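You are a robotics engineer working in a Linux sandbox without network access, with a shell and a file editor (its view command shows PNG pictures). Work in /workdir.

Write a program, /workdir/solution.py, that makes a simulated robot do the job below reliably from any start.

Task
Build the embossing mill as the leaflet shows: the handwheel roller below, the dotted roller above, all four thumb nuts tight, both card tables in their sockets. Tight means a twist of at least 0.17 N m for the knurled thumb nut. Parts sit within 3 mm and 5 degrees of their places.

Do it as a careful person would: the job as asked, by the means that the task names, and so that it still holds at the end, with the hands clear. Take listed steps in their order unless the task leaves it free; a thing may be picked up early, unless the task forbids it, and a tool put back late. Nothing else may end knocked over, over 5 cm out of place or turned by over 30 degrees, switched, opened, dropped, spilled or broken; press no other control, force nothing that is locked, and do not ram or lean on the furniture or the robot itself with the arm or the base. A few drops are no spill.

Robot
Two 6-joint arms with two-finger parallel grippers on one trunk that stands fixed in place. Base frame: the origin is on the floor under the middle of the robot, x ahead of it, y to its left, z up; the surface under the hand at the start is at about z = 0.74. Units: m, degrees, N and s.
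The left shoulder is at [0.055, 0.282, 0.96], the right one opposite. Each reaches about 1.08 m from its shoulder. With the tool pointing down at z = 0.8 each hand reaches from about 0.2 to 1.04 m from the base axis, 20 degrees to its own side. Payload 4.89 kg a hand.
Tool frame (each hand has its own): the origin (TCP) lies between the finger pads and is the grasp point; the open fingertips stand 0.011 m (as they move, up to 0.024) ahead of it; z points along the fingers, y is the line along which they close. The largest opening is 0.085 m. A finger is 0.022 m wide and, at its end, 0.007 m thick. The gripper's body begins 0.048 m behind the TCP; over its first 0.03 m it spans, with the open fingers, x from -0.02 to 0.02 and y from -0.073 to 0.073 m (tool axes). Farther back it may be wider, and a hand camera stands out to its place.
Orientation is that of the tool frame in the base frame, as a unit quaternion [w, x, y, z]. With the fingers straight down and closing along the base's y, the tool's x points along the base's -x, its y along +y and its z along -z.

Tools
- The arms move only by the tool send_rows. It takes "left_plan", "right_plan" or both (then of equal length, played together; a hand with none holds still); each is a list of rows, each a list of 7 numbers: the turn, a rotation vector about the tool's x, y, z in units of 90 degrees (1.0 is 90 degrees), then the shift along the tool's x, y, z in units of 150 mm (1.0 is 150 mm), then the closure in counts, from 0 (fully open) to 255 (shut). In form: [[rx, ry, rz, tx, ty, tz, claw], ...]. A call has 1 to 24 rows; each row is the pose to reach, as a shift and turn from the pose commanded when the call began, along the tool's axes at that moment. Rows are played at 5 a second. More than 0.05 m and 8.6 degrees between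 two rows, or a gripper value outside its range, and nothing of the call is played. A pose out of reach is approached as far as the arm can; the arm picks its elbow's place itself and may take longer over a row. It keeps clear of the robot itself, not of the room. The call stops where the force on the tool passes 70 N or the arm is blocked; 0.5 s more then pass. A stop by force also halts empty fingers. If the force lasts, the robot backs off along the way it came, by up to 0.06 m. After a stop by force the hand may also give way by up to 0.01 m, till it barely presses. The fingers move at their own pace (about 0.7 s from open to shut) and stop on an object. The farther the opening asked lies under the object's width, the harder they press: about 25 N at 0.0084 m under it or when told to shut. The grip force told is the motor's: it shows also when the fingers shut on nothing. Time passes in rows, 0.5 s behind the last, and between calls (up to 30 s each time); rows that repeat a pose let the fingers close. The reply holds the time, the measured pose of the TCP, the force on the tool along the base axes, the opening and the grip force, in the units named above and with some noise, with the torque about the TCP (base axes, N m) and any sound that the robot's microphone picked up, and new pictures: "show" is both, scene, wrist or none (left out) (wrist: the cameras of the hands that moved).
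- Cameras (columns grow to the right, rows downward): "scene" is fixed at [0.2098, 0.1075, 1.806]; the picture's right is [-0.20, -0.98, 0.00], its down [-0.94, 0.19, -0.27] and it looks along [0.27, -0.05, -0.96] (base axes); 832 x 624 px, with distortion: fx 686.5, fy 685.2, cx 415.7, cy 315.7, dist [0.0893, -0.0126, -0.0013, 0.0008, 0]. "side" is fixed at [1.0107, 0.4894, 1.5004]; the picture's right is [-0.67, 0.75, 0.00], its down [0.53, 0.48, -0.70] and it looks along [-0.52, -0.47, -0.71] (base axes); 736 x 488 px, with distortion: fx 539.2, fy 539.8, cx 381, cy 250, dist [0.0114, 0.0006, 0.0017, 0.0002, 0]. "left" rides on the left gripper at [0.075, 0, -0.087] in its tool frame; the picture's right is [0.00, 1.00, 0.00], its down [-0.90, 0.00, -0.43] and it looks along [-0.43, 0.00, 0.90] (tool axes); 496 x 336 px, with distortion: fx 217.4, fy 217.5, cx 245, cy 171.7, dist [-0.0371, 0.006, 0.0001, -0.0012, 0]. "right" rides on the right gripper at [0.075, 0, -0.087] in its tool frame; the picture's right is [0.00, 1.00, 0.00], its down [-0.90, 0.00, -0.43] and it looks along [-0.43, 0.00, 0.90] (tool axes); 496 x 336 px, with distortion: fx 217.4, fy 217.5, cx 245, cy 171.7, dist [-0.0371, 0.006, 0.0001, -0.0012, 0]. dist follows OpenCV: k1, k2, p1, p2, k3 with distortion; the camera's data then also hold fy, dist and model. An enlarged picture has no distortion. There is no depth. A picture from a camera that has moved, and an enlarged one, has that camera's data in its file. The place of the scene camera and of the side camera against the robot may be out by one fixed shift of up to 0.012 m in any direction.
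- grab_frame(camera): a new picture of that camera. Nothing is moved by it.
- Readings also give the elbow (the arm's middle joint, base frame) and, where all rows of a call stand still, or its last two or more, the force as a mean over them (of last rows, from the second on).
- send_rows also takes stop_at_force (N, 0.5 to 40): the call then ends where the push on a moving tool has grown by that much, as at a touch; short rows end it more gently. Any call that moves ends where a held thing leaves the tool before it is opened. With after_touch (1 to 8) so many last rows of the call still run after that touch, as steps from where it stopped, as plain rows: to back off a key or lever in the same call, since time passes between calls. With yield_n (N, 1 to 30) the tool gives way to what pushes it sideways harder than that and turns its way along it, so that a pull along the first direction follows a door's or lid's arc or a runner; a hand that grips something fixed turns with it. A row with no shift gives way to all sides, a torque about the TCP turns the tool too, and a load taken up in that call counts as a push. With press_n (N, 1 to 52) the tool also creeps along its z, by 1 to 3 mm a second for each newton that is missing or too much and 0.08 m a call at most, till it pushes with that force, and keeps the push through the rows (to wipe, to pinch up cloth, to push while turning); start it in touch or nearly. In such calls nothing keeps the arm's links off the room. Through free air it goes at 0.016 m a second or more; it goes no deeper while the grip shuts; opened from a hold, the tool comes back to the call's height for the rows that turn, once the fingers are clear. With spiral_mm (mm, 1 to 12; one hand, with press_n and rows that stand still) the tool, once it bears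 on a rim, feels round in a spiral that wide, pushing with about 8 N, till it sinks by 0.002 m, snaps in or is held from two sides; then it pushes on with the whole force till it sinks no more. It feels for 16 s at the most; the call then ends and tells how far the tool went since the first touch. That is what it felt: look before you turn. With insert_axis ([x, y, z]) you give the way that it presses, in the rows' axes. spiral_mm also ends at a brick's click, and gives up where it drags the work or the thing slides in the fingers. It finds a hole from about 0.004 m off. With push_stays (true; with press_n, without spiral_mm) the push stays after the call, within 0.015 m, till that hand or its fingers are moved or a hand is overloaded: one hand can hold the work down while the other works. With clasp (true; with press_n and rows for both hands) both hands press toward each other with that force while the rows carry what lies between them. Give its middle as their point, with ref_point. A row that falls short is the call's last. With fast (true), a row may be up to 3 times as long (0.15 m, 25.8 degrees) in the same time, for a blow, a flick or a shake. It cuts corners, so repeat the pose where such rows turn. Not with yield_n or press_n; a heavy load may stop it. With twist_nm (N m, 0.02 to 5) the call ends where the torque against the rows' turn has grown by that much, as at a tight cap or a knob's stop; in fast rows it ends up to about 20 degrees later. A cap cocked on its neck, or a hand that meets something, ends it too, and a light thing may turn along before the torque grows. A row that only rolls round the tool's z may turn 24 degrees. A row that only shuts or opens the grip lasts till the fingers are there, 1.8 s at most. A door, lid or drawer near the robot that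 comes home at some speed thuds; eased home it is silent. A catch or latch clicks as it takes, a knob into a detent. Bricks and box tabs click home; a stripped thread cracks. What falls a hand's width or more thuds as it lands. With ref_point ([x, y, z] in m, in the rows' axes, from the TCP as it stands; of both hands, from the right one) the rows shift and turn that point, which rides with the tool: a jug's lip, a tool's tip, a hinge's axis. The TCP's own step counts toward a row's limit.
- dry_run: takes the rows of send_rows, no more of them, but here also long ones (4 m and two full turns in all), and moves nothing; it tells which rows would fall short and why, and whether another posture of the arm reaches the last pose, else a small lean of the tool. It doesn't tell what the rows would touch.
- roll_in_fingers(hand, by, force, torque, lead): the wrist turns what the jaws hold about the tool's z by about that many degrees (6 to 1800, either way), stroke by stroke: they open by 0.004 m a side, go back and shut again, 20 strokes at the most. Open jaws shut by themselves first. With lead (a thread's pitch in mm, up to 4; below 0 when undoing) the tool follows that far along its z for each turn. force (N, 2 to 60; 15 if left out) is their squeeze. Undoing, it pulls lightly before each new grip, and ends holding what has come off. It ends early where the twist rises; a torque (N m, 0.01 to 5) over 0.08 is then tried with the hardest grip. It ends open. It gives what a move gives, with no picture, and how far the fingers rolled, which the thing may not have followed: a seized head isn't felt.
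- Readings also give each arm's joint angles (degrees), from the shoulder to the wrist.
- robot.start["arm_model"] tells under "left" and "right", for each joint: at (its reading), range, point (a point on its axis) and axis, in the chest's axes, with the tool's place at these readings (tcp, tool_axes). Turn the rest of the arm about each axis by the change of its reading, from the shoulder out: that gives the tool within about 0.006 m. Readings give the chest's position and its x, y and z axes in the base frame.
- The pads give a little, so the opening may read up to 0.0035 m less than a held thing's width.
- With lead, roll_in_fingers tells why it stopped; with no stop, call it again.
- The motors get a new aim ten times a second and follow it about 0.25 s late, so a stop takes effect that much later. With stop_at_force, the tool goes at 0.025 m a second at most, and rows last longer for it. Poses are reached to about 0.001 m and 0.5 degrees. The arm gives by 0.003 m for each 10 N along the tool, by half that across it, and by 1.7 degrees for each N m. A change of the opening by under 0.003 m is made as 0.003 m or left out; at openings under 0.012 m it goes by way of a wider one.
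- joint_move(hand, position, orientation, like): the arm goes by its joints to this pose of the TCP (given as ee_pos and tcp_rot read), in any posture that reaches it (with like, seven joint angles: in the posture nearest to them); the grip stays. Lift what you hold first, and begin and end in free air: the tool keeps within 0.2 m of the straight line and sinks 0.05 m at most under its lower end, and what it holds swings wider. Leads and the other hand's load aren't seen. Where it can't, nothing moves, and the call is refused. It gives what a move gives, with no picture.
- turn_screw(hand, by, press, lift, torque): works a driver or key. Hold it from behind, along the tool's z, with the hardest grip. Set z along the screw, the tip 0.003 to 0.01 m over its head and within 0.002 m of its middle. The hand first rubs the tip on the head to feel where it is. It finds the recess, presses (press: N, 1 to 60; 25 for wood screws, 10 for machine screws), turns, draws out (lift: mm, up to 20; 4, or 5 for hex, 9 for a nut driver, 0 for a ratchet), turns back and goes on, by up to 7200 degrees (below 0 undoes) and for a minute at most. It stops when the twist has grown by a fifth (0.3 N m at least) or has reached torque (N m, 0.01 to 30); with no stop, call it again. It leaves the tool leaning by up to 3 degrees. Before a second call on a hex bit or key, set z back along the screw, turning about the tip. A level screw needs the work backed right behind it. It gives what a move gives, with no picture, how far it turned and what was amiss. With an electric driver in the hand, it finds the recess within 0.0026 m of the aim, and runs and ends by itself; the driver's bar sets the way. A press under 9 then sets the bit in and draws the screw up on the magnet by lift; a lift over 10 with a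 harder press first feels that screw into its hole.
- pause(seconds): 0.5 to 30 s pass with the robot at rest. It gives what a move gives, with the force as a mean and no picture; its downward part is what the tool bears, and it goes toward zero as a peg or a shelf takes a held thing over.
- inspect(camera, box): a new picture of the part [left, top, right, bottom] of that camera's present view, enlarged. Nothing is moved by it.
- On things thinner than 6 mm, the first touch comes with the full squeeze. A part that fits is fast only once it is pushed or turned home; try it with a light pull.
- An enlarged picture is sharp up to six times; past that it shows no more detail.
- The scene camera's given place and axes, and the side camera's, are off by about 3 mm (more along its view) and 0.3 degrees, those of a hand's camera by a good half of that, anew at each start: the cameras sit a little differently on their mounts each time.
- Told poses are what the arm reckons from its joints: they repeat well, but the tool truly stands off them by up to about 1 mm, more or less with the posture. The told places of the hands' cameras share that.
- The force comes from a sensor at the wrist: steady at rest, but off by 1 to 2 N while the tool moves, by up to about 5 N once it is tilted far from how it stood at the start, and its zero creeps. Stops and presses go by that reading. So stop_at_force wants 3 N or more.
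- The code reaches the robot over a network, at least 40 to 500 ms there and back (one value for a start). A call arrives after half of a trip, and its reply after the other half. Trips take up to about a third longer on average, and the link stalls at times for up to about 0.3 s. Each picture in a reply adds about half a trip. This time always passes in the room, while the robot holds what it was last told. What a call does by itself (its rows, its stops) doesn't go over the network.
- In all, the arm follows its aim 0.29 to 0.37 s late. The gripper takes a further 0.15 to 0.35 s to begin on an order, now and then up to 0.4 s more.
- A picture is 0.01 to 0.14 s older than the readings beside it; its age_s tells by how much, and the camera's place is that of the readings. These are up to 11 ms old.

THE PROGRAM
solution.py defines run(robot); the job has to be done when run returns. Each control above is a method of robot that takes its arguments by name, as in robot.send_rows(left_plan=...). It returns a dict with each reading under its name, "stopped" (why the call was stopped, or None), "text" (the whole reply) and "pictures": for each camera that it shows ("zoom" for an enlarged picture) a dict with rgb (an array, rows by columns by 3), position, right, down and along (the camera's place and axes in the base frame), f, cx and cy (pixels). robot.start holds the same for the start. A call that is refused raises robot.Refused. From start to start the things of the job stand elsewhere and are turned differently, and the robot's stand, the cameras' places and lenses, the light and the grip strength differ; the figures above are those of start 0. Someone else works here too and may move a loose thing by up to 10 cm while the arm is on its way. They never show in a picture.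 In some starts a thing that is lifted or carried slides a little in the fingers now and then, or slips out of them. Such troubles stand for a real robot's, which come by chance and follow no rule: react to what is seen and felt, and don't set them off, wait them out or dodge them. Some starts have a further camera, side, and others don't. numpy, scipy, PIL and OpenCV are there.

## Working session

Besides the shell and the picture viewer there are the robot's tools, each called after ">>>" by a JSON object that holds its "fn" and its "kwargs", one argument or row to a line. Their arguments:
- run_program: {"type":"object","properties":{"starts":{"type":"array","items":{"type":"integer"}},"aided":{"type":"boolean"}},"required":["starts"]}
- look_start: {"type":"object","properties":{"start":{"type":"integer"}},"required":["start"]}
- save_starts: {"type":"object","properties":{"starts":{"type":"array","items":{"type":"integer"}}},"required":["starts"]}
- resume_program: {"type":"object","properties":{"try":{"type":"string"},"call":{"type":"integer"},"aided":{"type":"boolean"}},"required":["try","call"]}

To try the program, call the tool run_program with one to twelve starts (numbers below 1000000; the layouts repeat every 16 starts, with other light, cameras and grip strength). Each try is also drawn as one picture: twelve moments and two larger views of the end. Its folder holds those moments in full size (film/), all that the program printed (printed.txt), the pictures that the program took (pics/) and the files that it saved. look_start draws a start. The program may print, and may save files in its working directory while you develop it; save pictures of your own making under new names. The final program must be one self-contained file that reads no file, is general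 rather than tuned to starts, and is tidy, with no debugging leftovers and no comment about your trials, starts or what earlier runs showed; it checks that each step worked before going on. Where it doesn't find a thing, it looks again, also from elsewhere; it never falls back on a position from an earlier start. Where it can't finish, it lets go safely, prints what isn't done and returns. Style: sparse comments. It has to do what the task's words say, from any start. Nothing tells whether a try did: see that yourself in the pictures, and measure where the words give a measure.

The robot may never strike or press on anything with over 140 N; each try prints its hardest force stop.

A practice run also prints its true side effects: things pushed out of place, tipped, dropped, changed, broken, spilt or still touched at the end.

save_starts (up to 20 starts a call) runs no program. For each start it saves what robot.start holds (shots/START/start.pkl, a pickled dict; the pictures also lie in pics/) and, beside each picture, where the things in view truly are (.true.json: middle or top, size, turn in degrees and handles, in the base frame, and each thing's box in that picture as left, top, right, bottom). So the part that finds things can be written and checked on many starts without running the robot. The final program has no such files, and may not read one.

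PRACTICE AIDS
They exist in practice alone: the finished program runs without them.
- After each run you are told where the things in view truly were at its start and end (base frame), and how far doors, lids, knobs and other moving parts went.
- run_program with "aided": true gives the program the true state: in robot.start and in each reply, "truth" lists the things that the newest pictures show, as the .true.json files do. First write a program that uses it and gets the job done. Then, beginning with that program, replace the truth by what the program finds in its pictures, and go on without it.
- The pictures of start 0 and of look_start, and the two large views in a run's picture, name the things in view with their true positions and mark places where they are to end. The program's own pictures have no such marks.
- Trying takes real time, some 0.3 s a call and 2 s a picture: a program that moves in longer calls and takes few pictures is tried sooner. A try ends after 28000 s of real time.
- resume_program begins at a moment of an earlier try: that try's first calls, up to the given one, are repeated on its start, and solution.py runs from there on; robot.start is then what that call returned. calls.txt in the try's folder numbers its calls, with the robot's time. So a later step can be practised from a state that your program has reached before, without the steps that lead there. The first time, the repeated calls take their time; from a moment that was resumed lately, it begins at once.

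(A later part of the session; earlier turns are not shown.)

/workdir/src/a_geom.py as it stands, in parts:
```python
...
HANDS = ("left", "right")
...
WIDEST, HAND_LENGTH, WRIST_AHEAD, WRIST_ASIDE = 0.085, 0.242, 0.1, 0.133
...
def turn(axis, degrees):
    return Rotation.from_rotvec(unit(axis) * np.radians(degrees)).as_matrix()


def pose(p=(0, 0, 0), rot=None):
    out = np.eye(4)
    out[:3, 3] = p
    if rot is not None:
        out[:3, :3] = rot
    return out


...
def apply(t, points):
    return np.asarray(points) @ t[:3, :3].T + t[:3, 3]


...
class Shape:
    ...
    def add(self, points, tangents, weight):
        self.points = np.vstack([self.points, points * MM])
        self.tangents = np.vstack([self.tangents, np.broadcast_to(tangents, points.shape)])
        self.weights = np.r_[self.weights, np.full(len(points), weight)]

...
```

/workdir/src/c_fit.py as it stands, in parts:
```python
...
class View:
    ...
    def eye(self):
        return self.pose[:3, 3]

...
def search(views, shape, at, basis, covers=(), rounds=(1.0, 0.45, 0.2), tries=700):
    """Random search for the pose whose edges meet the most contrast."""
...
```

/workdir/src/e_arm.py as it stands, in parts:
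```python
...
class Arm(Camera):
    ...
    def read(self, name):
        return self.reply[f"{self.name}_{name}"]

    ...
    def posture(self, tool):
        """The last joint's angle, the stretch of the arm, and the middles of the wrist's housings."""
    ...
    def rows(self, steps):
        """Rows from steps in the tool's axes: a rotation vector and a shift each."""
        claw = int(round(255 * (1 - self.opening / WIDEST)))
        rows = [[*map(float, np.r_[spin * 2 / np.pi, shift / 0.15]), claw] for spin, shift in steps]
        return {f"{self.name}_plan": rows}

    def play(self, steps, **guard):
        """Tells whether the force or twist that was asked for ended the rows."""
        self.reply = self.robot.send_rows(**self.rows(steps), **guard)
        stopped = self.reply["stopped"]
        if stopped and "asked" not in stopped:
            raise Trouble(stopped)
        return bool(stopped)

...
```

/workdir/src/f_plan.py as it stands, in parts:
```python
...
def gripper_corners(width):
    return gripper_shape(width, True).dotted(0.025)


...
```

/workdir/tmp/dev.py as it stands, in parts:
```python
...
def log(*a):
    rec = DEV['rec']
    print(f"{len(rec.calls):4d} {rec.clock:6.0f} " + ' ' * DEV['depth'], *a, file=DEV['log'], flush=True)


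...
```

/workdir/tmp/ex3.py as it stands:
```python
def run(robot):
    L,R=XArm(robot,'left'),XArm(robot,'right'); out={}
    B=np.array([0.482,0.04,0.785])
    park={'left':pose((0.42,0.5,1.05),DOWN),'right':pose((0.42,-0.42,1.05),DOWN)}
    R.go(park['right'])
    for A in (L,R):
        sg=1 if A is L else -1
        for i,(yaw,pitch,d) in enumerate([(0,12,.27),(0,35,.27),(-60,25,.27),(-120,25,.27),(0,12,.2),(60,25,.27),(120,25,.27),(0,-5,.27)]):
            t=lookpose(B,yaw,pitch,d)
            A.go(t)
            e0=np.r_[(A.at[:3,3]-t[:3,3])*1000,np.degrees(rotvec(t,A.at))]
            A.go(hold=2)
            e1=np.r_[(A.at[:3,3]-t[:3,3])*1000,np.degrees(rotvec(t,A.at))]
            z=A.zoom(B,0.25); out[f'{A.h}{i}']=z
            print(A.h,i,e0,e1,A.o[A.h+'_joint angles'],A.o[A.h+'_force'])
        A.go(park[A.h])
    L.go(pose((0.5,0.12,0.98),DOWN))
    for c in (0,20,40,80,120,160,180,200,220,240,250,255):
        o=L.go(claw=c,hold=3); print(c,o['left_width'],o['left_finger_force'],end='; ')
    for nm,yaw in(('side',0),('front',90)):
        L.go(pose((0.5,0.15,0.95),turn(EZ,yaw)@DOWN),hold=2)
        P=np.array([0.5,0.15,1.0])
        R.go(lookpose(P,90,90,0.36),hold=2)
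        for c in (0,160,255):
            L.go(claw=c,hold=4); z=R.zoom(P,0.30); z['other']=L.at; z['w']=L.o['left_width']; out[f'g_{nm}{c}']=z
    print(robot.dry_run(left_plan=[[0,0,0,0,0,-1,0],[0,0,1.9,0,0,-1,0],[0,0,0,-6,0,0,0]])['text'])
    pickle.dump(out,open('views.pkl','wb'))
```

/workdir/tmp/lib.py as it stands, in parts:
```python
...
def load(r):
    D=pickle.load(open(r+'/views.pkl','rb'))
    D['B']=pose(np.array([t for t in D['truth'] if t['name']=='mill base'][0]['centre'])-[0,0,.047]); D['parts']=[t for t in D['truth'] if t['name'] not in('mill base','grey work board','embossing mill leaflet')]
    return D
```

>>> {"fn": "run_program", "kwargs": {
  "starts": [240,241,242,243,244,245,246,247]
}}

```text
start 240: the program ran to its end; ended at 1287 s after 712 calls; force stops 0; side effects: none; picture: runs/021_start240/film.png
truly, at the start (base frame, m): lower bearing block middle [0.677, 0.022, 0.759], turned 172.0 degrees; lower bearing block middle [0.54, -0.353, 0.756], turned 112.0 degrees; spacer block middle [0.593, 0.213, 0.762], turned -64.0 degrees; spacer block middle [0.387, 0.04, 0.762], turned 85.0 degrees; bearing cap middle [0.539, 0.379, 0.757], turned 54.0 degrees; bearing cap middle [0.453, -0.225, 0.757], turned 71.0 degrees; handwheel roller middle [0.437, -0.091, 0.775], turned -90.0 degrees; dotted roller middle [0.437, 0.155, 0.775], turned -90.0 degrees; card table middle [0.623, 0.417, 0.772], turned -85.0 degrees; card table middle [0.636, -0.257, 0.772], turned -93.0 degrees; knurled thumb nut middle [0.567, 0.298, 0.755], turned -166.0 degrees; knurled thumb nut middle [0.683, 0.276, 0.755], turned 77.0 degrees; knurled thumb nut middle [0.51, 0.192, 0.755], turned -136.0 degrees; knurled thumb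 nut middle [0.694, -0.207, 0.751], turned 165.0 degrees; mill base middle [0.582, 0.04, 0.796], turned -90.0 degrees; grey work board middle [0.522, 0.04, 0.759], turned -90.0 degrees
truly, at the end (base frame, m): lower bearing block middle [0.582, 0.109, 0.776], turned 90.0 degrees; lower bearing block middle [0.581, -0.031, 0.776], turned -90.0 degrees; spacer block middle [0.582, 0.109, 0.8], turned 90.0 degrees; spacer block middle [0.582, -0.03, 0.8], turned 90.0 degrees; bearing cap middle [0.582, 0.109, 0.821], turned 90.0 degrees; bearing cap middle [0.582, -0.031, 0.821], turned 90.0 degrees; handwheel roller middle [0.582, 0.024, 0.786], turned -90.0 degrees; dotted roller middle [0.582, 0.039, 0.812], turned -90.0 degrees; card table middle [0.54, 0.04, 0.79], turned -90.0 degrees; card table middle [0.624, 0.039, 0.79], turned -90.0 degrees; knurled thumb nut middle [0.554, 0.11, 0.835], turned -174.0 degrees; knurled thumb nut middle [0.61, 0.11, 0.835], turned 68.0 degrees; knurled thumb nut middle [0.61, -0.03, 0.835], turned 74.0 degrees; knurled thumb nut middle [0.554, -0.03, 0.835], turned 152.0 degrees
mixed lower_flip [-120.4  280.9   11.6] z[ -0.1   0.3 -57.3] h-29.8
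mixed nut_under [   4.5 -113.5    7.8] z[ 0.  -0.1 57.3] h59.9
all parts are fitted and the nuts are tight
clock 1286.9 calls 712

start 241: the program ran to its end; ended at 160 s after 78 calls; force stops 0; side effects: none; picture: runs/021_start241/film.png
truly, at the start (base frame, m): lower bearing block middle [0.284, 0.044, 0.759], turned 83.0 degrees; lower bearing block middle [0.452, -0.215, 0.759], turned -90.0 degrees; spacer block middle [0.452, 0.185, 0.762], turned -90.0 degrees; spacer block middle [0.446, -0.083, 0.762], turned -74.0 degrees; bearing cap middle [0.521, 0.241, 0.757], turned 124.0 degrees; bearing cap middle [0.484, -0.175, 0.757], turned 80.0 degrees; handwheel roller middle [0.337, -0.091, 0.775], turned -90.0 degrees; dotted roller middle [0.337, 0.155, 0.775], turned -90.0 degrees; card table middle [0.557, 0.383, 0.772], turned -11.0 degrees; card table middle [0.527, -0.296, 0.772], turned 36.0 degrees; knurled thumb nut middle [0.381, 0.203, 0.755], turned -108.0 degrees; knurled thumb nut middle [0.369, 0.352, 0.755], turned -37.0 degrees; knurled thumb nut middle [0.393, -0.256, 0.755], turned 88.0 degrees; knurled thumb nut middle [0.325, -0.249, 0.755], turned 9.0 degrees; embossing mill leaflet middle [0.729, 0.014, 0.873], turned -85.0 degrees; mill base middle [0.482, 0.04, 0.796], turned -90.0 degrees
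truly, at the end (base frame, m): lower bearing block middle [0.284, 0.044, 0.759], turned 83.0 degrees; lower bearing block middle [0.452, -0.215, 0.759], turned -90.0 degrees; spacer block middle [0.452, 0.185, 0.762], turned -90.0 degrees; spacer block middle [0.446, -0.083, 0.762], turned -74.0 degrees; bearing cap middle [0.521, 0.241, 0.757], turned 124.0 degrees; bearing cap middle [0.484, -0.175, 0.757], turned 80.0 degrees; handwheel roller middle [0.337, -0.091, 0.775], turned -90.0 degrees; dotted roller middle [0.337, 0.155, 0.775], turned -90.0 degrees; card table middle [0.557, 0.383, 0.772], turned -11.0 degrees; card table middle [0.527, -0.296, 0.772], turned 36.0 degrees; knurled thumb nut middle [0.381, 0.203, 0.755], turned -108.0 degrees; knurled thumb nut middle [0.369, 0.352, 0.755], turned -37.0 degrees; knurled thumb nut middle [0.393, -0.256, 0.755], turned 88.0 degrees; knurled thumb nut middle [0.325, -0.249, 0.755], turned 9.0 degrees; embossing mill leaflet middle [0.729, 0.014, 0.873], turned -85.0 degrees
not mixed nut_flip stopped in row 3 (right hand): the arm was blocked; the commanded pose is now the measured one
stopped: stopped in row 3 (right hand): the arm was blocked (forearm on something outside); the commanded pose is now the measured one
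not done: lower block, lower block, handwheel roller, spacer block, spacer block, dotted roller, bearing cap, bearing cap, thumb nut, thumb nut, thumb nut, thumb nut, card table, card table
clock 160.0 calls 78

start 242: the program ran to its end; ended at 1230 s after 650 calls; force stops 0; side effects: none; picture: runs/021_start242/film.png
truly, at the start (base frame, m): lower bearing block middle [0.677, 0.386, 0.759], turned -165.0 degrees; lower bearing block middle [0.621, -0.141, 0.759], turned 9.0 degrees; spacer block middle [0.332, 0.149, 0.75], turned -3.0 degrees; spacer block middle [0.559, 0.166, 0.762], turned -77.0 degrees; bearing cap middle [0.562, 0.281, 0.757], turned -98.0 degrees; bearing cap middle [0.467, -0.272, 0.757], turned 52.0 degrees; handwheel roller middle [0.374, -0.179, 0.767], turned -78.0 degrees; dotted roller middle [0.437, 0.155, 0.775], turned -90.0 degrees; card table middle [0.502, 0.359, 0.772], turned 12.0 degrees; card table middle [0.575, -0.319, 0.772], turned 96.0 degrees; knurled thumb nut middle [0.472, 0.262, 0.755], turned 8.0 degrees; knurled thumb nut middle [0.484, 0.085, 0.755], turned 41.0 degrees; knurled thumb nut middle [0.662, -0.351, 0.749], turned 116.0 degrees; knurled thumb nut middle [0.396, 0.051, 0.755], turned 19.0 degrees; mill base middle [0.582, 0.04, 0.796], turned -90.0 degrees; grey work board middle [0.522, 0.04, 0.759], turned -90.0 degrees
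truly, at the end (base frame, m): lower bearing block middle [0.581, 0.11, 0.776], turned -90.0 degrees; lower bearing block middle [0.581, -0.03, 0.776], turned 90.0 degrees; spacer block middle [0.581, -0.03, 0.8], turned 90.0 degrees; spacer block middle [0.581, 0.11, 0.8], turned -90.0 degrees; bearing cap middle [0.581, 0.11, 0.821], turned 90.0 degrees; bearing cap middle [0.582, -0.03, 0.821], turned -90.0 degrees; handwheel roller middle [0.581, 0.023, 0.786], turned -90.0 degrees; dotted roller middle [0.581, 0.04, 0.812], turned -90.0 degrees; card table middle [0.623, 0.04, 0.79], turned 90.0 degrees; card table middle [0.539, 0.04, 0.79], turned -89.0 degrees; knurled thumb nut middle [0.553, 0.11, 0.835], turned 0.0 degrees; knurled thumb nut middle [0.609, 0.11, 0.835], turned 12.0 degrees; knurled thumb nut middle [0.609, -0.03, 0.835], turned 170.0 degrees; knurled thumb nut middle [0.553, -0.03, 0.835], turned -2.0 degrees; embossing mill leaflet middle [0.835, 0.003, 0.873], turned -88.0 degrees
mixed dotted_off [ 40.1 180.   15.3] z[ 0.2 -0.1 57.3] h150.0
mixed table_side [ -60.5 -219.4   24.8] z[-49.5  28.8   0.1] h59.8
all parts are fitted and the nuts are tight
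clock 1229.7 calls 650

start 243: the program ran to its end; ended at 1252 s after 709 calls; force stops 0; side effects: none; picture: runs/021_start243/film.png
truly, at the start (base frame, m): lower bearing block middle [0.605, 0.331, 0.759], turned -13.0 degrees; lower bearing block middle [0.679, -0.209, 0.759], turned 77.0 degrees; spacer block middle [0.516, 0.014, 0.762], turned -56.0 degrees; spacer block middle [0.776, -0.286, 0.762], turned 15.0 degrees; bearing cap middle [0.672, 0.213, 0.757], turned -65.0 degrees; bearing cap middle [0.747, -0.12, 0.757], turned 124.0 degrees; handwheel roller middle [0.49, -0.149, 0.767], turned 99.0 degrees; dotted roller middle [0.537, 0.155, 0.775], turned -90.0 degrees; card table middle [0.732, 0.354, 0.772], turned -92.0 degrees; card table middle [0.653, -0.299, 0.772], turned 165.0 degrees; knurled thumb nut middle [0.556, 0.272, 0.755], turned -95.0 degrees; knurled thumb nut middle [0.718, 0.266, 0.755], turned -178.0 degrees; knurled thumb nut middle [0.557, -0.243, 0.755], turned 96.0 degrees; knurled thumb nut middle [0.592, -0.065, 0.755], turned -100.0 degrees; grey work board middle [0.622, 0.04, 0.759], turned -90.0 degrees; mill base middle [0.682, 0.04, 0.796], turned -90.0 degrees
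truly, at the end (base frame, m): lower bearing block middle [0.682, 0.11, 0.776], turned -90.0 degrees; lower bearing block middle [0.682, -0.03, 0.776], turned 90.0 degrees; spacer block middle [0.683, 0.11, 0.8], turned -90.0 degrees; spacer block middle [0.682, -0.03, 0.8], turned -90.0 degrees; bearing cap middle [0.682, 0.11, 0.821], turned -89.0 degrees; bearing cap middle [0.682, -0.03, 0.821], turned 90.0 degrees; handwheel roller middle [0.682, 0.023, 0.786], turned -90.0 degrees; dotted roller middle [0.682, 0.04, 0.812], turned -90.0 degrees; card table middle [0.64, 0.04, 0.79], turned -90.0 degrees; card table middle [0.724, 0.04, 0.79], turned 90.0 degrees; knurled thumb nut middle [0.654, 0.11, 0.835], turned -107.0 degrees; knurled thumb nut middle [0.71, 0.11, 0.835], turned 98.0 degrees; knurled thumb nut middle [0.71, -0.03, 0.835], turned 74.0 degrees; knurled thumb nut middle [0.654, -0.03, 0.835], turned -117.0 degrees
mixed spacer_under [   4.1 -112.7   14.1] z[-0.1  0.  57.3] h90.2
mixed cap_flip [-19.7 279.6   9. ] z[  0.2  -0.  -57.3] h149.9
all parts are fitted and the nuts are tight
clock 1252.0 calls 709

start 244: the program ran to its end; ended at 1596 s after 838 calls; force stops 0; side effects: none; picture: runs/021_start244/film.png
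truly, at the start (base frame, m): lower bearing block middle [0.393, 0.32, 0.759], turned -64.0 degrees; lower bearing block middle [0.511, -0.248, 0.759], turned 8.0 degrees; spacer block middle [0.502, 0.451, 0.75], turned 83.0 degrees; spacer block middle [0.477, -0.127, 0.762], turned -166.0 degrees; bearing cap middle [0.326, 0.205, 0.757], turned 168.0 degrees; bearing cap middle [0.445, -0.305, 0.757], turned 10.0 degrees; handwheel roller middle [0.331, 0.02, 0.767], turned 87.0 degrees; dotted roller middle [0.387, 0.155, 0.775], turned -90.0 degrees; card table middle [0.499, 0.271, 0.772], turned 60.0 degrees; card table middle [0.33, -0.194, 0.772], turned -1.0 degrees; knurled thumb nut middle [0.428, 0.127, 0.755], turned -120.0 degrees; knurled thumb nut middle [0.647, 0.386, 0.749], turned 7.0 degrees; knurled thumb nut middle [0.632, -0.245, 0.755], turned -158.0 degrees; knurled thumb nut middle [0.418, -0.071, 0.755], turned 30.0 degrees; mill base middle [0.532, 0.04, 0.796], turned -90.0 degrees; embossing mill leaflet middle [0.797, 0.006, 0.873], turned -79.0 degrees
truly, at the end (base frame, m): lower bearing block middle [0.532, 0.111, 0.776], turned -90.0 degrees; lower bearing block middle [0.532, -0.029, 0.776], turned 90.0 degrees; spacer block middle [0.532, 0.111, 0.8], turned 90.0 degrees; spacer block middle [0.532, -0.029, 0.8], turned 90.0 degrees; bearing cap middle [0.532, 0.111, 0.821], turned -90.0 degrees; bearing cap middle [0.532, -0.03, 0.821], turned -90.0 degrees; handwheel roller middle [0.532, 0.026, 0.786], turned -90.0 degrees; dotted roller middle [0.532, 0.041, 0.812], turned 90.0 degrees; card table middle [0.574, 0.041, 0.79], turned 90.0 degrees; card table middle [0.49, 0.041, 0.79], turned -90.0 degrees; knurled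 thumb nut middle [0.56, 0.111, 0.835], turned -122.0 degrees; knurled thumb nut middle [0.504, 0.111, 0.835], turned -3.0 degrees; knurled thumb nut middle [0.56, -0.029, 0.835], turned -161.0 degrees; knurled thumb nut middle [0.504, -0.029, 0.835], turned 19.0 degrees; embossing mill leaflet middle [0.797, 0.006, 0.873], turned -79.0 degrees
mixed lower_side [  40.4 -240.8   11.2] z[28.5 49.7  0.3] h70.8
not mixed table_flip no way
the handwheel roller has slid in the fingers; trying again
no thumb nut is to be seen; trying again
all parts are fitted and the nuts are tight
clock 1596.4 calls 838

start 245: the program ran to its end; ended at 1426 s after 740 calls; force stops 0; side effects: none; picture: runs/021_start245/film.png
truly, at the start (base frame, m): lower bearing block middle [0.627, 0.248, 0.759], turned 77.0 degrees; lower bearing block middle [0.481, -0.237, 0.759], turned -41.0 degrees; spacer block middle [0.552, 0.185, 0.762], turned -90.0 degrees; spacer block middle [0.636, -0.369, 0.75], turned 75.0 degrees; bearing cap middle [0.483, -0.067, 0.757], turned 179.0 degrees; bearing cap middle [0.585, -0.203, 0.757], turned -21.0 degrees; handwheel roller middle [0.437, -0.091, 0.775], turned -90.0 degrees; dotted roller middle [0.437, 0.155, 0.775], turned -90.0 degrees; card table middle [0.589, 0.386, 0.772], turned 173.0 degrees; card table middle [0.555, -0.317, 0.772], turned 88.0 degrees; knurled thumb nut middle [0.389, 0.1, 0.755], turned 11.0 degrees; knurled thumb nut middle [0.483, 0.376, 0.755], turned 162.0 degrees; knurled thumb nut middle [0.673, -0.205, 0.755], turned 90.0 degrees; knurled thumb nut middle [0.385, -0.013, 0.755], turned -26.0 degrees; mill base middle [0.582, 0.04, 0.796], turned -90.0 degrees; grey work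 board middle [0.522, 0.04, 0.759], turned -90.0 degrees
truly, at the end (base frame, m): lower bearing block middle [0.582, 0.11, 0.776], turned 90.0 degrees; lower bearing block middle [0.581, -0.03, 0.776], turned -90.0 degrees; spacer block middle [0.582, 0.11, 0.8], turned 90.0 degrees; spacer block middle [0.581, -0.03, 0.8], turned 90.0 degrees; bearing cap middle [0.582, -0.03, 0.821], turned -90.0 degrees; bearing cap middle [0.582, 0.11, 0.821], turned -90.0 degrees; handwheel roller middle [0.581, 0.024, 0.786], turned -90.0 degrees; dotted roller middle [0.582, 0.041, 0.812], turned -90.0 degrees; card table middle [0.539, 0.04, 0.79], turned 89.0 degrees; card table middle [0.623, 0.04, 0.79], turned 90.0 degrees; knurled thumb nut middle [0.61, 0.11, 0.835], turned 10.0 degrees; knurled thumb nut middle [0.554, 0.11, 0.835], turned 164.0 degrees; knurled thumb nut middle [0.553, -0.03, 0.835], turned 42.0 degrees; knurled thumb nut middle [0.609, -0.03, 0.835], turned -28.0 degrees
mixed wheel_off [  19.9 -140.    24.7] z[ 0.  -0.2 57.3] h149.9
mixed nut_side [  39.5 -299.7   13.1] z[-0.2 57.3  0.2] h154.3
not mixed nut_under no way
the spacer block has moved; trying again
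all parts are fitted and the nuts are tight
clock 1426.2 calls 740

start 246: the program ran to its end; ended at 1560 s after 830 calls; force stops 0; side effects: none; picture: runs/021_start246/film.png
truly, at the start (base frame, m): lower bearing block middle [0.479, 0.205, 0.759], turned 4.0 degrees; lower bearing block middle [0.619, -0.216, 0.759], turned 116.0 degrees; spacer block middle [0.693, 0.307, 0.761], turned -98.0 degrees; spacer block middle [0.594, -0.353, 0.76], turned -44.0 degrees; bearing cap middle [0.385, 0.157, 0.757], turned -1.0 degrees; bearing cap middle [0.536, -0.119, 0.757], turned -147.0 degrees; handwheel roller middle [0.437, -0.091, 0.775], turned -90.0 degrees; dotted roller middle [0.437, 0.155, 0.775], turned -90.0 degrees; card table middle [0.559, 0.437, 0.769], turned -112.0 degrees; card table middle [0.471, -0.263, 0.772], turned 161.0 degrees; knurled thumb nut middle [0.391, 0.049, 0.755], turned -89.0 degrees; knurled thumb nut middle [0.677, 0.079, 0.755], turned -56.0 degrees; knurled thumb nut middle [0.361, -0.037, 0.755], turned -119.0 degrees; knurled thumb nut middle [0.699, -0.236, 0.746], turned 45.0 degrees; embossing mill leaflet middle [0.808, 0.026, 0.873], turned -92.0 degrees; mill base middle [0.582, 0.04, 0.796], turned -90.0 degrees
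truly, at the end (base frame, m): lower bearing block middle [0.582, 0.109, 0.776], turned 90.0 degrees; lower bearing block middle [0.582, -0.031, 0.776], turned 91.0 degrees; spacer block middle [0.582, 0.11, 0.8], turned -90.0 degrees; spacer block middle [0.582, -0.031, 0.8], turned 90.0 degrees; bearing cap middle [0.582, 0.11, 0.821], turned 89.0 degrees; bearing cap middle [0.583, -0.031, 0.821], turned -90.0 degrees; handwheel roller middle [0.582, 0.023, 0.786], turned -90.0 degrees; dotted roller middle [0.582, 0.04, 0.812], turned 90.0 degrees; card table middle [0.54, 0.039, 0.79], turned -90.0 degrees; card table middle [0.624, 0.039, 0.79], turned 90.0 degrees; knurled thumb nut middle [0.61, 0.109, 0.835], turned 124.0 degrees; knurled thumb nut middle [0.61, -0.031, 0.835], turned -60.0 degrees; knurled thumb nut middle [0.554, 0.109, 0.835], turned -143.0 degrees; knurled thumb nut middle [0.554, -0.031, 0.835], turned 42.0 degrees
mixed nut_flip [-120.1    0.4   10.4] z[ -0.1   0.2 -57.3] h-179.9
mixed lower_flip [-39.6 140.   11.1] z[ -0.1   0.1 -57.3] h59.9
stopped in row 5 (left hand): the held thing left the tool; the commanded pose is now the measured one; trying again
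stopped in row 5 (left hand): the held thing left the tool; the commanded pose is now the measured one; trying again
no thumb nut is to be seen; trying again
all parts are fitted and the nuts are tight
clock 1559.7 calls 830

start 247: the program ran to its end; ended at 1420 s after 762 calls; force stops 0; side effects: none; picture: runs/021_start247/film.png
truly, at the start (base frame, m): lower bearing block middle [0.552, 0.183, 0.759], turned -99.0 degrees; lower bearing block middle [0.698, -0.227, 0.757], turned 78.0 degrees; spacer block middle [0.358, 0.103, 0.762], turned -118.0 degrees; spacer block middle [0.659, -0.295, 0.762], turned -109.0 degrees; bearing cap middle [0.355, 0.197, 0.756], turned 123.0 degrees; bearing cap middle [0.519, -0.126, 0.757], turned -90.0 degrees; handwheel roller middle [0.437, -0.091, 0.775], turned -90.0 degrees; dotted roller middle [0.437, 0.155, 0.775], turned -90.0 degrees; card table middle [0.574, 0.356, 0.772], turned -45.0 degrees; card table middle [0.537, -0.318, 0.772], turned 131.0 degrees; knurled thumb nut middle [0.439, 0.293, 0.755], turned -23.0 degrees; knurled thumb nut middle [0.686, 0.409, 0.755], turned 126.0 degrees; knurled thumb nut middle [0.623, -0.085, 0.755], turned 2.0 degrees; knurled thumb nut middle [0.482, 0.094, 0.755], turned 92.0 degrees; mill base middle [0.582, 0.04, 0.796], turned -90.0 degrees; grey work board middle [0.522, 0.04, 0.759], turned -90.0 degrees
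truly, at the end (base frame, m): lower bearing block middle [0.581, 0.11, 0.776], turned -90.0 degrees; lower bearing block middle [0.581, -0.03, 0.776], turned 90.0 degrees; spacer block middle [0.582, 0.11, 0.8], turned -91.0 degrees; spacer block middle [0.581, -0.031, 0.8], turned -90.0 degrees; bearing cap middle [0.582, 0.11, 0.821], turned -90.0 degrees; bearing cap middle [0.581, -0.03, 0.821], turned -91.0 degrees; handwheel roller middle [0.581, 0.023, 0.786], turned -90.0 degrees; dotted roller middle [0.582, 0.04, 0.812], turned -90.0 degrees; card table middle [0.54, 0.04, 0.79], turned 90.0 degrees; card table middle [0.624, 0.04, 0.79], turned 90.0 degrees; knurled thumb nut middle [0.61, 0.11, 0.835], turned -29.0 degrees; knurled thumb nut middle [0.554, 0.11, 0.835], turned 109.0 degrees; knurled thumb nut middle [0.609, -0.03, 0.835], turned -57.0 degrees; knurled thumb nut middle [0.553, -0.03, 0.835], turned 76.0 degrees
mixed cap_under [   3.4 -113.4   21.2] z[-0.   0.3 57.3] h89.8
mixed table_side [   0.3 -260.4   25.5] z[-57.3  -0.    0.1] h90.0
not mixed lower_side no way
no thumb nut is to be seen; trying again
the fingers missed the thumb nut; trying again
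all parts are fitted and the nuts are tight
clock 1420.1 calls 762
```

```bash
cd /workdir; tail -32 runs/021_start241/log.txt | cut -c1-230
```

```text
  64     97   - send r 8  [ -12.2 -352.9  370.2] z[-11.9   0.4 -56.1] h90.0 w85.3 g0 [ 0.8  0.5 -0.2] 
  68     97      <handwheel roller [-144.2 -116.6   22.5] z[ 0.   0.1 57.3] h90.1 s0.60>
  68     97      <dotted roller [-144.4  115.3   22. ] z[ 0.   1.2 57.3] h89.8 s0.58>
  68     97      <card table [  43.3 -337.    24.5] z[ 2.1  5.  57. ] h-144.2 s0.56>
  68     97      <card table [ 74.4 341.8  23.8] z[ 1.2 -1.1 57.3] h168.8 s0.55>
  68     97      <lower block [ -29.7 -256.2   10.2] z[-0.2  0.6 57.3] h90.2 s0.62>
  68     97      <lower block [-199.5    2.7   10.2] z[ 0.3 -0.4 57.3] h-97.3 s0.61>
  68     97      <spacer block [-30.9 144.2  13.1] z[ 0.2  0.1 57.3] h90.0 s0.61>
  68     97      <spacer block [ -35.9 -123.9   13.1] z[-0.1 -0.1 57.3] h105.9 s0.57>
  68     97      <bearing cap [ 37.8 200.9   8.5] z[ 1.3 -2.5 57.2] h124.0 s0.67>
  68     97      <bearing cap [   2.3 -216.1    8.4] z[-0.5  0.5 57.3] h-99.7 s0.59>
  68     97      <thumb nut [-102.4  163.     6.9] z[ 5.  -6.9 56.7] h89.7 s0.58>
  68     97      <thumb nut [ -88.6 -297.4    6.7] z[ 3.  -1.2 57.2] h90.0 s0.52>
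  68     97      <thumb nut [-158.2 -288.3    7.1] z[11.6 -7.4 55.6] h89.1 s0.52>
  68     97      <thumb nut [-114.7  311.3    6.7] z[ 2.8  2.5 57.2] h90.1 s0.47>
  68     97  examine <thumb nut [ -88.6 -297.4    6.7] z[ 3.  -1.2 57.2] h90.0 s0.52>
  70    131   - send r 7  [ -40.7 -346.8  150.8] z[-11.8  11.7 -54.8] h44.8 w85.3 g0 [ 1.3 -0.2 -0.1] 
  72    133   - send r 6  [-107.5 -278.7  162.3] z[ 12.4 -12.8 -54.5] h44.9 w85.3 g0 [-0.8  0.1  0. ] 
  73    133     identified <thumb nut [ -89.8 -295.5    7.6] z[ 0.9 -2.1 57.3] h-66.1 s0.54>
  73    133  = examine <thumb nut [ -89.8 -295.5    7.6] z[ 0.9 -2.1 57.3] h-66.1 s0.54> cpu 2.1
  73    133  plan thumb nut [ -89.8 -295.5    7.6] z[ 0.9 -2.1 57.3] h-66.1 . .
  74    133  = plan <cost 124 w22/38 at[ 0.  13.  20.2] tilt45 goal [ -80.  -200.    15.1] z[ 28.6 -49.7  -0. ] h-68.2> cpu 10.1
  74    133  pick <thumb nut [ -89.8 -295.5    7.6] z[ 0.9 -2.1 57.3] h-66.1 s0.54> <cost 124 w22/38 at[ 0.  13.  20.2] tilt45 goal [ -80.  -200.    15.1] z[ 28.6 -49.7  -0. ] h-68.2>
  75    153   - send r 20  [ -73.9 -333.   130.6] z[-14.6  35.  -43. ] h-167.8 w85.3 g0 [ 2.2 -1.3 -1.8] 
  76    154   - send r 3  [ -72.  -336.   125.8] z[-16.3  37.8 -39.9] h-158.6 w85.3 g0 [ 2.7 -1.  -2.1] stopped in row 3 (right hand): the arm was blocked; the commanded pose is now the measured the right forearm leant on somethin
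  76    154   TROUBLE pick stopped in row 3 (right hand): the arm was blocked; the commanded pose is now the measured one
  76    154  clear_hand
  76    154  survey
  77    156   - send r 18  [ -60.4 -338.6  132.5] z[-15.8  37.  -40.8] h-160.6 w85.3 g0 [ 2.8 -1.1 -2.1] stopped in row 3 (right hand): the arm was blocked (forearm on something outside); the com the right forearm leant on somethi
  77    156   TROUBLE survey stopped in row 3 (right hand): the arm was blocked (forearm on something outside); the commanded pose is now the measured one
  77    156  clear_hand
  78    160  - send r 18  [ 278.1 -380.1  349.8] z[ -0.4   0.1 -57.3] h89.8 w85.3 g0 [-0.1  0.6  0. ]  stops so far: 2
```

View /workdir/runs/021_start241/film.png

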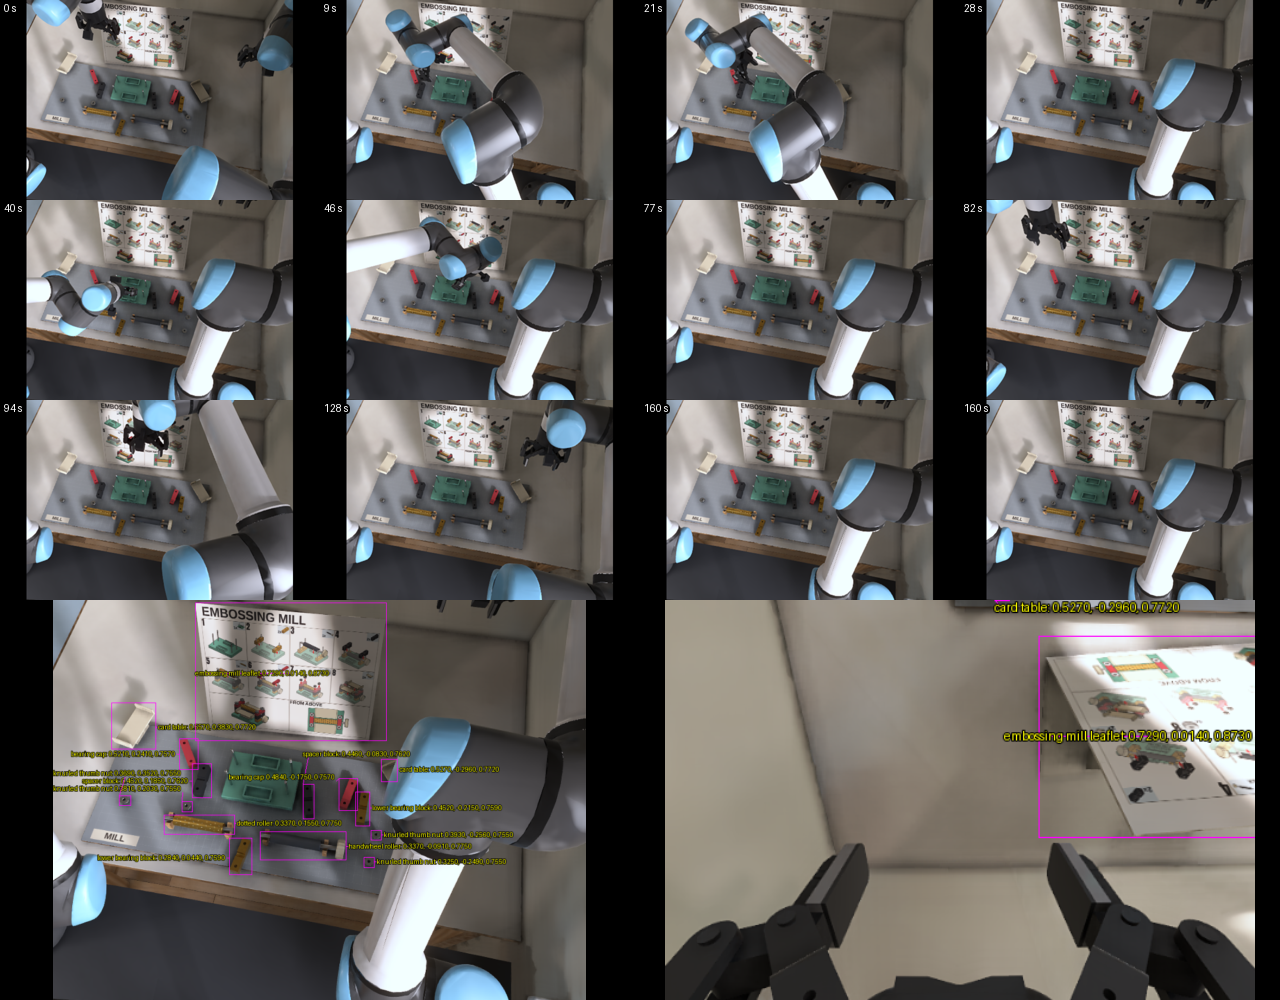

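```bash
cd /workdir && cat > tmp/t46.py <<'E'
import pickle,glob,re,sys,numpy as np
np.set_printoptions(precision=3,suppress=True,linewidth=200)
R=pickle.load(open('runs/021_start241/rec.pkl','rb'))
for c in R['calls'][74:77]:
    o=c[2]; print(o['right_ee_pos'],o['right_elbow'],o['right_joint angles'],[l for l in o['text'].split('\n') if 'leant' in l])
m=R['start']['arm_model']['right']; print(m)
for r in sorted(glob.glob('runs/019_*')+glob.glob('runs/02*_*')):
    R=pickle.load(open(r+'/rec.pkl','rb')); by=float(re.search(r'base \[ *(\S+) +(\S+)',open(r+'/log.txt').read()).group(2))/1000
    E=np.array([c[2]['right_elbow'] for c in R['calls'] if isinstance(c[2],dict) and 'right_elbow' in c[2]]); L=np.array([c[2]['left_elbow'] for c in R['calls'] if isinstance(c[2],dict) and 'left_elbow' in c[2]])
    print(r[-3:],'by %.2f'%by,E[E[:,1].argmin()],L[L[:,1].argmax()],'leant' if any('leant' in c[2]['text'] for c in R['calls'] if isinstance(c[2],dict)) else '')
E
python3 tmp/t46.py | cut -c1-1200
```

```text
[0.4084, -0.2918, 0.8794] [0.0809, -0.4212, 1.385] [-21.8, 2.6, 0.0, 131.2, 102.2, 61.8, -128.9] []
[0.4103, -0.2948, 0.8746] [0.1029, -0.4309, 1.3831] [-23.3, 6.0, 0.0, 129.6, 98.7, 60.5, -143.9] ['the right forearm leant on something, up to 22 N']
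[0.4219, -0.2974, 0.8813] [0.104, -0.4301, 1.3832] [-22.6, 6.0, 0.0, 127.8, 98.6, 60.8, -139.9] ['the right forearm leant on something, up to 23 N']
{'at': [-19.83, -8.06, 0.0, 106.38, 98.35, 90.0, -19.85], 'range': [[-170.0, 170.0], [-95.0, 112.0], [0.0, 0.0], [2.0, 164.0], [-66.0, 273.0], [-170.0, 170.0], [-175.0, 175.0]], 'point': [[0.06, -0.42, 0.0], [0.1068, -0.2902, 0.0], [0.1068, -0.2902, 0.0], [0.0063, -0.3932, 0.4208], [0.3712, -0.5248, 0.3641], [0.4143, -0.4053, 0.3641], [0.5084, -0.4392, 0.2641]], 'axis': [[0.0, 0.0, 1.0], [0.3392, 0.9407, 0.0], [0.0, 0.0, 0.0], [0.3392, 0.9407, 0.0], [-0.3392, -0.9407, 0.0], [-0.9407, 0.3392, -0.0005], [0.0005, -0.0001, -1.0]], 'slides': [False, False, False, False, False, False, False], 'tcp': [0.5085, -0.4392, 0.1221], 'tool_axes': [[-1.0, -0.0004, -0.0005], [-0.0004, 1.0, -0.0001], [0.0005, -0.0001, -1.0]]}
200 by 0.04 [-0.009 -0.466  1.377] [0.256 0.494 1.33 ] 
202 by 0.04 [-0.051 -0.462  1.368] [0.258 0.497 1.328] 
205 by 0.04 [ 0.28  -0.444  1.323] [0.257 0.494 1.33 ] 
206 by 0.04 [-0.055 -0.453  1.368] [0.214 0.565 1.329] 
208 by 0.04 [ 0.218 -0.459  1.353] [0.257 0.497 1.329] 
210 by 0.04 [ 0.305 -0.468  1.304] [0.257 0.495 1.329] 
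212 by 0.04 [-0.021 -0.466  1.375] [0.225 0.55  1.33 ] 
214 by 0.04 [ 0.256 -0.457  1.335] [0.259 0.494 1.329] 
225 by 0.04 [-0.067 -0.473  1.362] [0.256 0.493 1.33 ] 
227 by 0.04 [ 0.17  -0.439  1.37 ] [0.257 0.497 1.328] 
229 by 0.04 [ 0.291 -0.447  1.316] [0.257 0.494 1.329] 
231 by 0.04 [ 0.251 -0.438  1.34 ] [0.257 0.493 1.33 ] 
233 by -0.01 [-0.021 -0.47   1.374] [0.253 0.477 1.334] 
235 by 0.04 [-0.046 -0.464  1.369] [0.258 0.496 1.328] 
236 by 0.04 [-0.051 -0.483  1.366] [0.257 0.494 1.329] 
239 by 0.04 [ 0.302 -0.434  1.309] [0.257 0.493 1.33 ] 
240 by 0.04 [ 0.229 -0.432  1.35 ] [0.272 0.5   1.32 ] 
241 by 0.04 [-0.012 -0.438  1.379] [0.259 0.494 1.328] leant
242 by 0.04 [ 0.29  -0.468  1.314] [0.26  0.493 1.328] 
243 by 0.04 [ 0.318 -0.419  1.298] [0.241 0.544 1.324] 
244 by 0.04 [-0.021 -0.466  1.375] [0.257 0.494 1.33 ] 
245 by 0.04 [ 0.29  -0.447  1.316] [0.26  0.443 1.335] 
246 by 0.04 [ 0.323 -0.464  1.291] [0.324 0.509 1.281] 
247 by 0.04 [ 0.248 -0.439  1.341] [0.32  0.48  1.291] 
```

```bash
cd /workdir && cat > tmp/t47.py <<'E'
import sys,pickle,glob,re
exec(''.join(open(f).read() for f in sorted(glob.glob('src/[a-g]_*.py'))))
np.set_printoptions(precision=3,suppress=True,linewidth=200)
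def fk(start,h,q):
    m=start['arm_model'][h]; T=np.eye(4); pts=[]
    for i in range(7):
        p=np.array(m['point'][i]); pts.append(apply(T,p)+start['chest position'])
        if np.any(m['axis'][i]): T=T@pose(p)@pose(rot=turn(m['axis'][i],q[i]-m['at'][i]))@pose(-p)
    return np.array(pts)
class A(Arm):
    def __init__(s,start,h):
        s.name=h; s.side=1 if h=='left' else -1; s.shoulder=np.add(start['arm_model'][h]['point'][0],start['chest position'])
if __name__=='__main__':
  for r in sorted(glob.glob('runs/01[2479]_*')+glob.glob('runs/02*_*')):
    try: R=pickle.load(open(r+'/rec.pkl','rb')); by=float(re.search(r'base \[ *(\S+) +(\S+)',open(r+'/log.txt').read()).group(2))/1000
    except Exception: continue
    a=A(R['start'],'right'); rows=[]
    for i,c in enumerate(R['calls']):
        if isinstance(c[2],dict) and 'right_elbow' in c[2]:
            a.reply=c[2]; P=fk(R['start'],'right',c[2]['right_joint angles']); rows.append((P[4,1]-by+.655,i+1,P[4],a.posture(a.at)[2][3],'leant' in c[2]['text']))
    rows.sort(key=lambda x:x[0]); x=rows[0]
    if x[0]<.13 or any(y[4] for y in rows): print(r[5:],'by %.2f'%by,'%.3f'%x[0],*x[1:],[('%.3f'%y[0],y[1]) for y in rows if y[4]][:3])
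E
python3 tmp/t47.py 2>&1 | head -50
```

```text
012_start144 by 0.04 0.089 88 [ 0.403 -0.526  1.122] [ 0.401 -0.532  1.122] False []
012_start147 by 0.04 0.085 400 [ 0.741 -0.529  1.155] [ 0.739 -0.536  1.154] False []
014_start160 by 0.04 0.090 78 [ 0.407 -0.525  1.059] [ 0.405 -0.531  1.058] False []
014_start165 by 0.04 0.105 3 [ 0.492 -0.51   1.34 ] [ 0.491 -0.516  1.339] False []
017_start178 by 0.04 0.090 1046 [ 0.522 -0.526  1.114] [ 0.521 -0.532  1.115] False []
017_start179 by 0.04 0.120 3 [ 0.561 -0.494  1.27 ] [ 0.56  -0.5    1.271] False []
017_start182 by 0.04 0.102 130 [ 0.469 -0.513  1.117] [ 0.468 -0.519  1.117] False []
017_start186 by 0.04 0.099 663 [ 0.392 -0.516  1.189] [ 0.39  -0.521  1.19 ] False []
017_start189 by 0.04 0.119 1141 [ 0.637 -0.496  1.164] [ 0.637 -0.503  1.164] False []
019_start200 by 0.04 0.118 3 [ 0.453 -0.497  1.304] [ 0.452 -0.502  1.304] False []
019_start202 by 0.04 0.121 603 [ 0.357 -0.493  1.12 ] [ 0.356 -0.5    1.12 ] False []
019_start205 by 0.04 0.119 599 [ 0.634 -0.495  1.164] [ 0.633 -0.501  1.164] False []
019_start208 by 0.04 0.090 103 [ 0.408 -0.526  1.059] [ 0.406 -0.532  1.059] False []
019_start210 by 0.04 0.077 475 [ 0.57  -0.538  1.065] [ 0.568 -0.544  1.065] False []
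019_start214 by 0.04 0.103 131 [ 0.468 -0.512  1.055] [ 0.467 -0.519  1.054] False []
020_start225 by 0.04 0.116 3 [ 0.446 -0.498  1.289] [ 0.444 -0.504  1.289] False []
020_start227 by 0.04 0.088 3 [ 0.54  -0.526  1.274] [ 0.539 -0.532  1.273] False []
020_start229 by 0.04 0.129 164 [ 0.535 -0.486  1.056] [ 0.534 -0.491  1.056] False []
020_start231 by 0.04 0.095 3 [ 0.538 -0.521  1.269] [ 0.536 -0.526  1.269] False []
021_start241 by 0.04 0.075 76 [ 0.356 -0.54   1.103] [ 0.354 -0.545  1.103] True [('0.075', 76), ('0.075', 77)]
021_start242 by 0.04 0.079 387 [ 0.534 -0.536  1.115] [ 0.533 -0.542  1.115] False []
021_start243 by 0.04 0.119 3 [ 0.397 -0.495  1.297] [ 0.396 -0.502  1.296] False []
021_start245 by 0.04 0.114 3 [ 0.536 -0.502  1.254] [ 0.535 -0.508  1.254] False []
021_start246 by 0.04 0.096 94 [ 0.604 -0.519  1.023] [ 0.603 -0.525  1.023] False []
021_start247 by 0.04 0.119 3 [ 0.488 -0.497  1.323] [ 0.487 -0.503  1.324] False []
```

```bash
cd /workdir && cat > tmp/t48.py <<'E'
"""least room to wall, leaflet zone and ground over all rows that were sent"""
exec(open('tmp/t47.py').read().rsplit('if __name__',1)[0])
for r in sorted(sum((glob.glob('runs/'+a+'*') for a in sys.argv[1:]),[])):
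    R=pickle.load(open(r+'/rec.pkl','rb')); b=np.array(re.search(r'base \[ *(\S+) +(\S+) +([\d.]+)',open(r+'/log.txt').read()).groups(),float)/1000
    arms={h:A(R['start'],h) for h in HANDS}; last=R['start']; w={k:(9,) for k in ('wall','gwall','leaf','wleaf','wground')}
    leaf=lambda P:np.max([0.135+0.48*P[:,2]-0.88*P[:,0],np.abs(P[:,1])-0.27,P[:,2]-0.26],axis=0).min()
    for i,(n,kw,o) in enumerate(R['calls']):
        if n=='send_rows' and isinstance(o,dict):
            h='left' if 'left_plan' in kw else 'right'; a=arms[h]; a.reply=last; T=a.at
            for row in kw[h+'_plan']:
                t=T@pose(np.array(row[3:6])*.15,Rotation.from_rotvec(np.array(row[:3])*np.pi/2).as_matrix()); W=a.posture(t)[2]-b; G=apply(t,gripper_corners(WIDEST))-b
                for k,v in dict(wall=W[:,1].min()+.655,gwall=G[:,1].min()+.655,leaf=leaf(G),wleaf=leaf(W),wground=W[1:,2].min()).items(): w[k]=min(w[k],(round(v,3),i+1,h[0]))
        if isinstance(o,dict) and 'right_elbow' in o: last=o
    print(r[5:].replace('start',''),' '.join(f"{k} {v[0]:.3f}@{v[1]}{v[2]}" for k,v in w.items()))
E
python3 tmp/t48.py 019 020 021 2>&1 | head -40
```

```text
019_200 wall 0.143@72r gwall 0.183@5r leaf 0.028@213l wleaf 0.107@124r wground 0.257@221l
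019_202 wall 0.115@603r gwall 0.178@603r leaf 0.029@235l wleaf 0.117@571l wground 0.259@295r
019_205 wall 0.114@599r gwall 0.156@601r leaf 0.029@97l wleaf 0.108@382r wground 0.133@636r
019_206 wall 0.139@72r gwall 0.201@19r leaf 0.021@262l wleaf 0.099@491r wground 0.159@244l
019_208 wall 0.085@102r gwall 0.149@102r leaf 0.011@79r wleaf 0.103@502r wground 0.251@513r
019_210 wall 0.071@474r gwall 0.121@474r leaf 0.050@45l wleaf 0.097@45l wground 0.205@159l
019_212 wall 0.146@261r gwall 0.198@20r leaf 0.027@261r wleaf 0.086@480l wground 0.184@163l
019_214 wall 0.096@130r gwall 0.169@130r leaf 0.023@404r wleaf 0.120@404r wground 0.249@53l
020_225 wall 0.142@5r gwall 0.180@5r leaf 0.043@548l wleaf 0.127@543l wground 0.259@135r
020_227 wall 0.116@5r gwall 0.151@5r leaf 0.038@239r wleaf 0.106@125r wground 0.261@213l
020_229 wall 0.123@166r gwall 0.164@166r leaf 0.027@290r wleaf 0.100@290r wground 0.192@188l
020_231 wall 0.121@5r gwall 0.158@5r leaf 0.014@80r wleaf 0.098@80r wground 0.243@213l
020_233 wall 0.153@335r gwall 0.168@335r leaf 0.010@483l wleaf 0.098@483l wground 0.246@161l
020_235 wall 0.149@258r gwall 0.193@599r leaf 0.032@594r wleaf 0.080@594r wground 0.261@266r
020_236 wall 0.150@19r gwall 0.200@19r leaf 0.029@384r wleaf 0.126@384r wground 0.183@215r
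020_239 wall 0.149@19r gwall 0.199@19r leaf 0.050@555l wleaf 0.105@72r wground 0.261@246r
021_240 wall 0.140@45r gwall 0.185@47r leaf 0.012@132l wleaf 0.100@124l wground 0.132@88r
021_241 wall 0.064@76r gwall 0.137@5r leaf 0.061@19r wleaf 0.190@78r wground 0.288@76r
021_242 wall 0.073@387r gwall 0.151@387r leaf 0.052@124l wleaf 0.099@124l wground 0.155@631r
021_243 wall 0.140@5r gwall 0.177@5r leaf 0.039@357r wleaf 0.103@45r wground 0.128@105l
021_244 wall 0.147@556r gwall 0.201@19r leaf 0.027@723l wleaf 0.075@76r wground 0.165@108l
021_245 wall 0.122@279r gwall 0.166@284r leaf 0.032@66r wleaf 0.105@66r wground 0.142@74r
021_246 wall 0.091@93r gwall 0.169@323r leaf 0.020@463r wleaf 0.079@212l wground 0.129@105r
021_247 wall 0.126@89r gwall 0.186@5r leaf 0.014@153r wleaf 0.096@421l wground 0.131@744r
```

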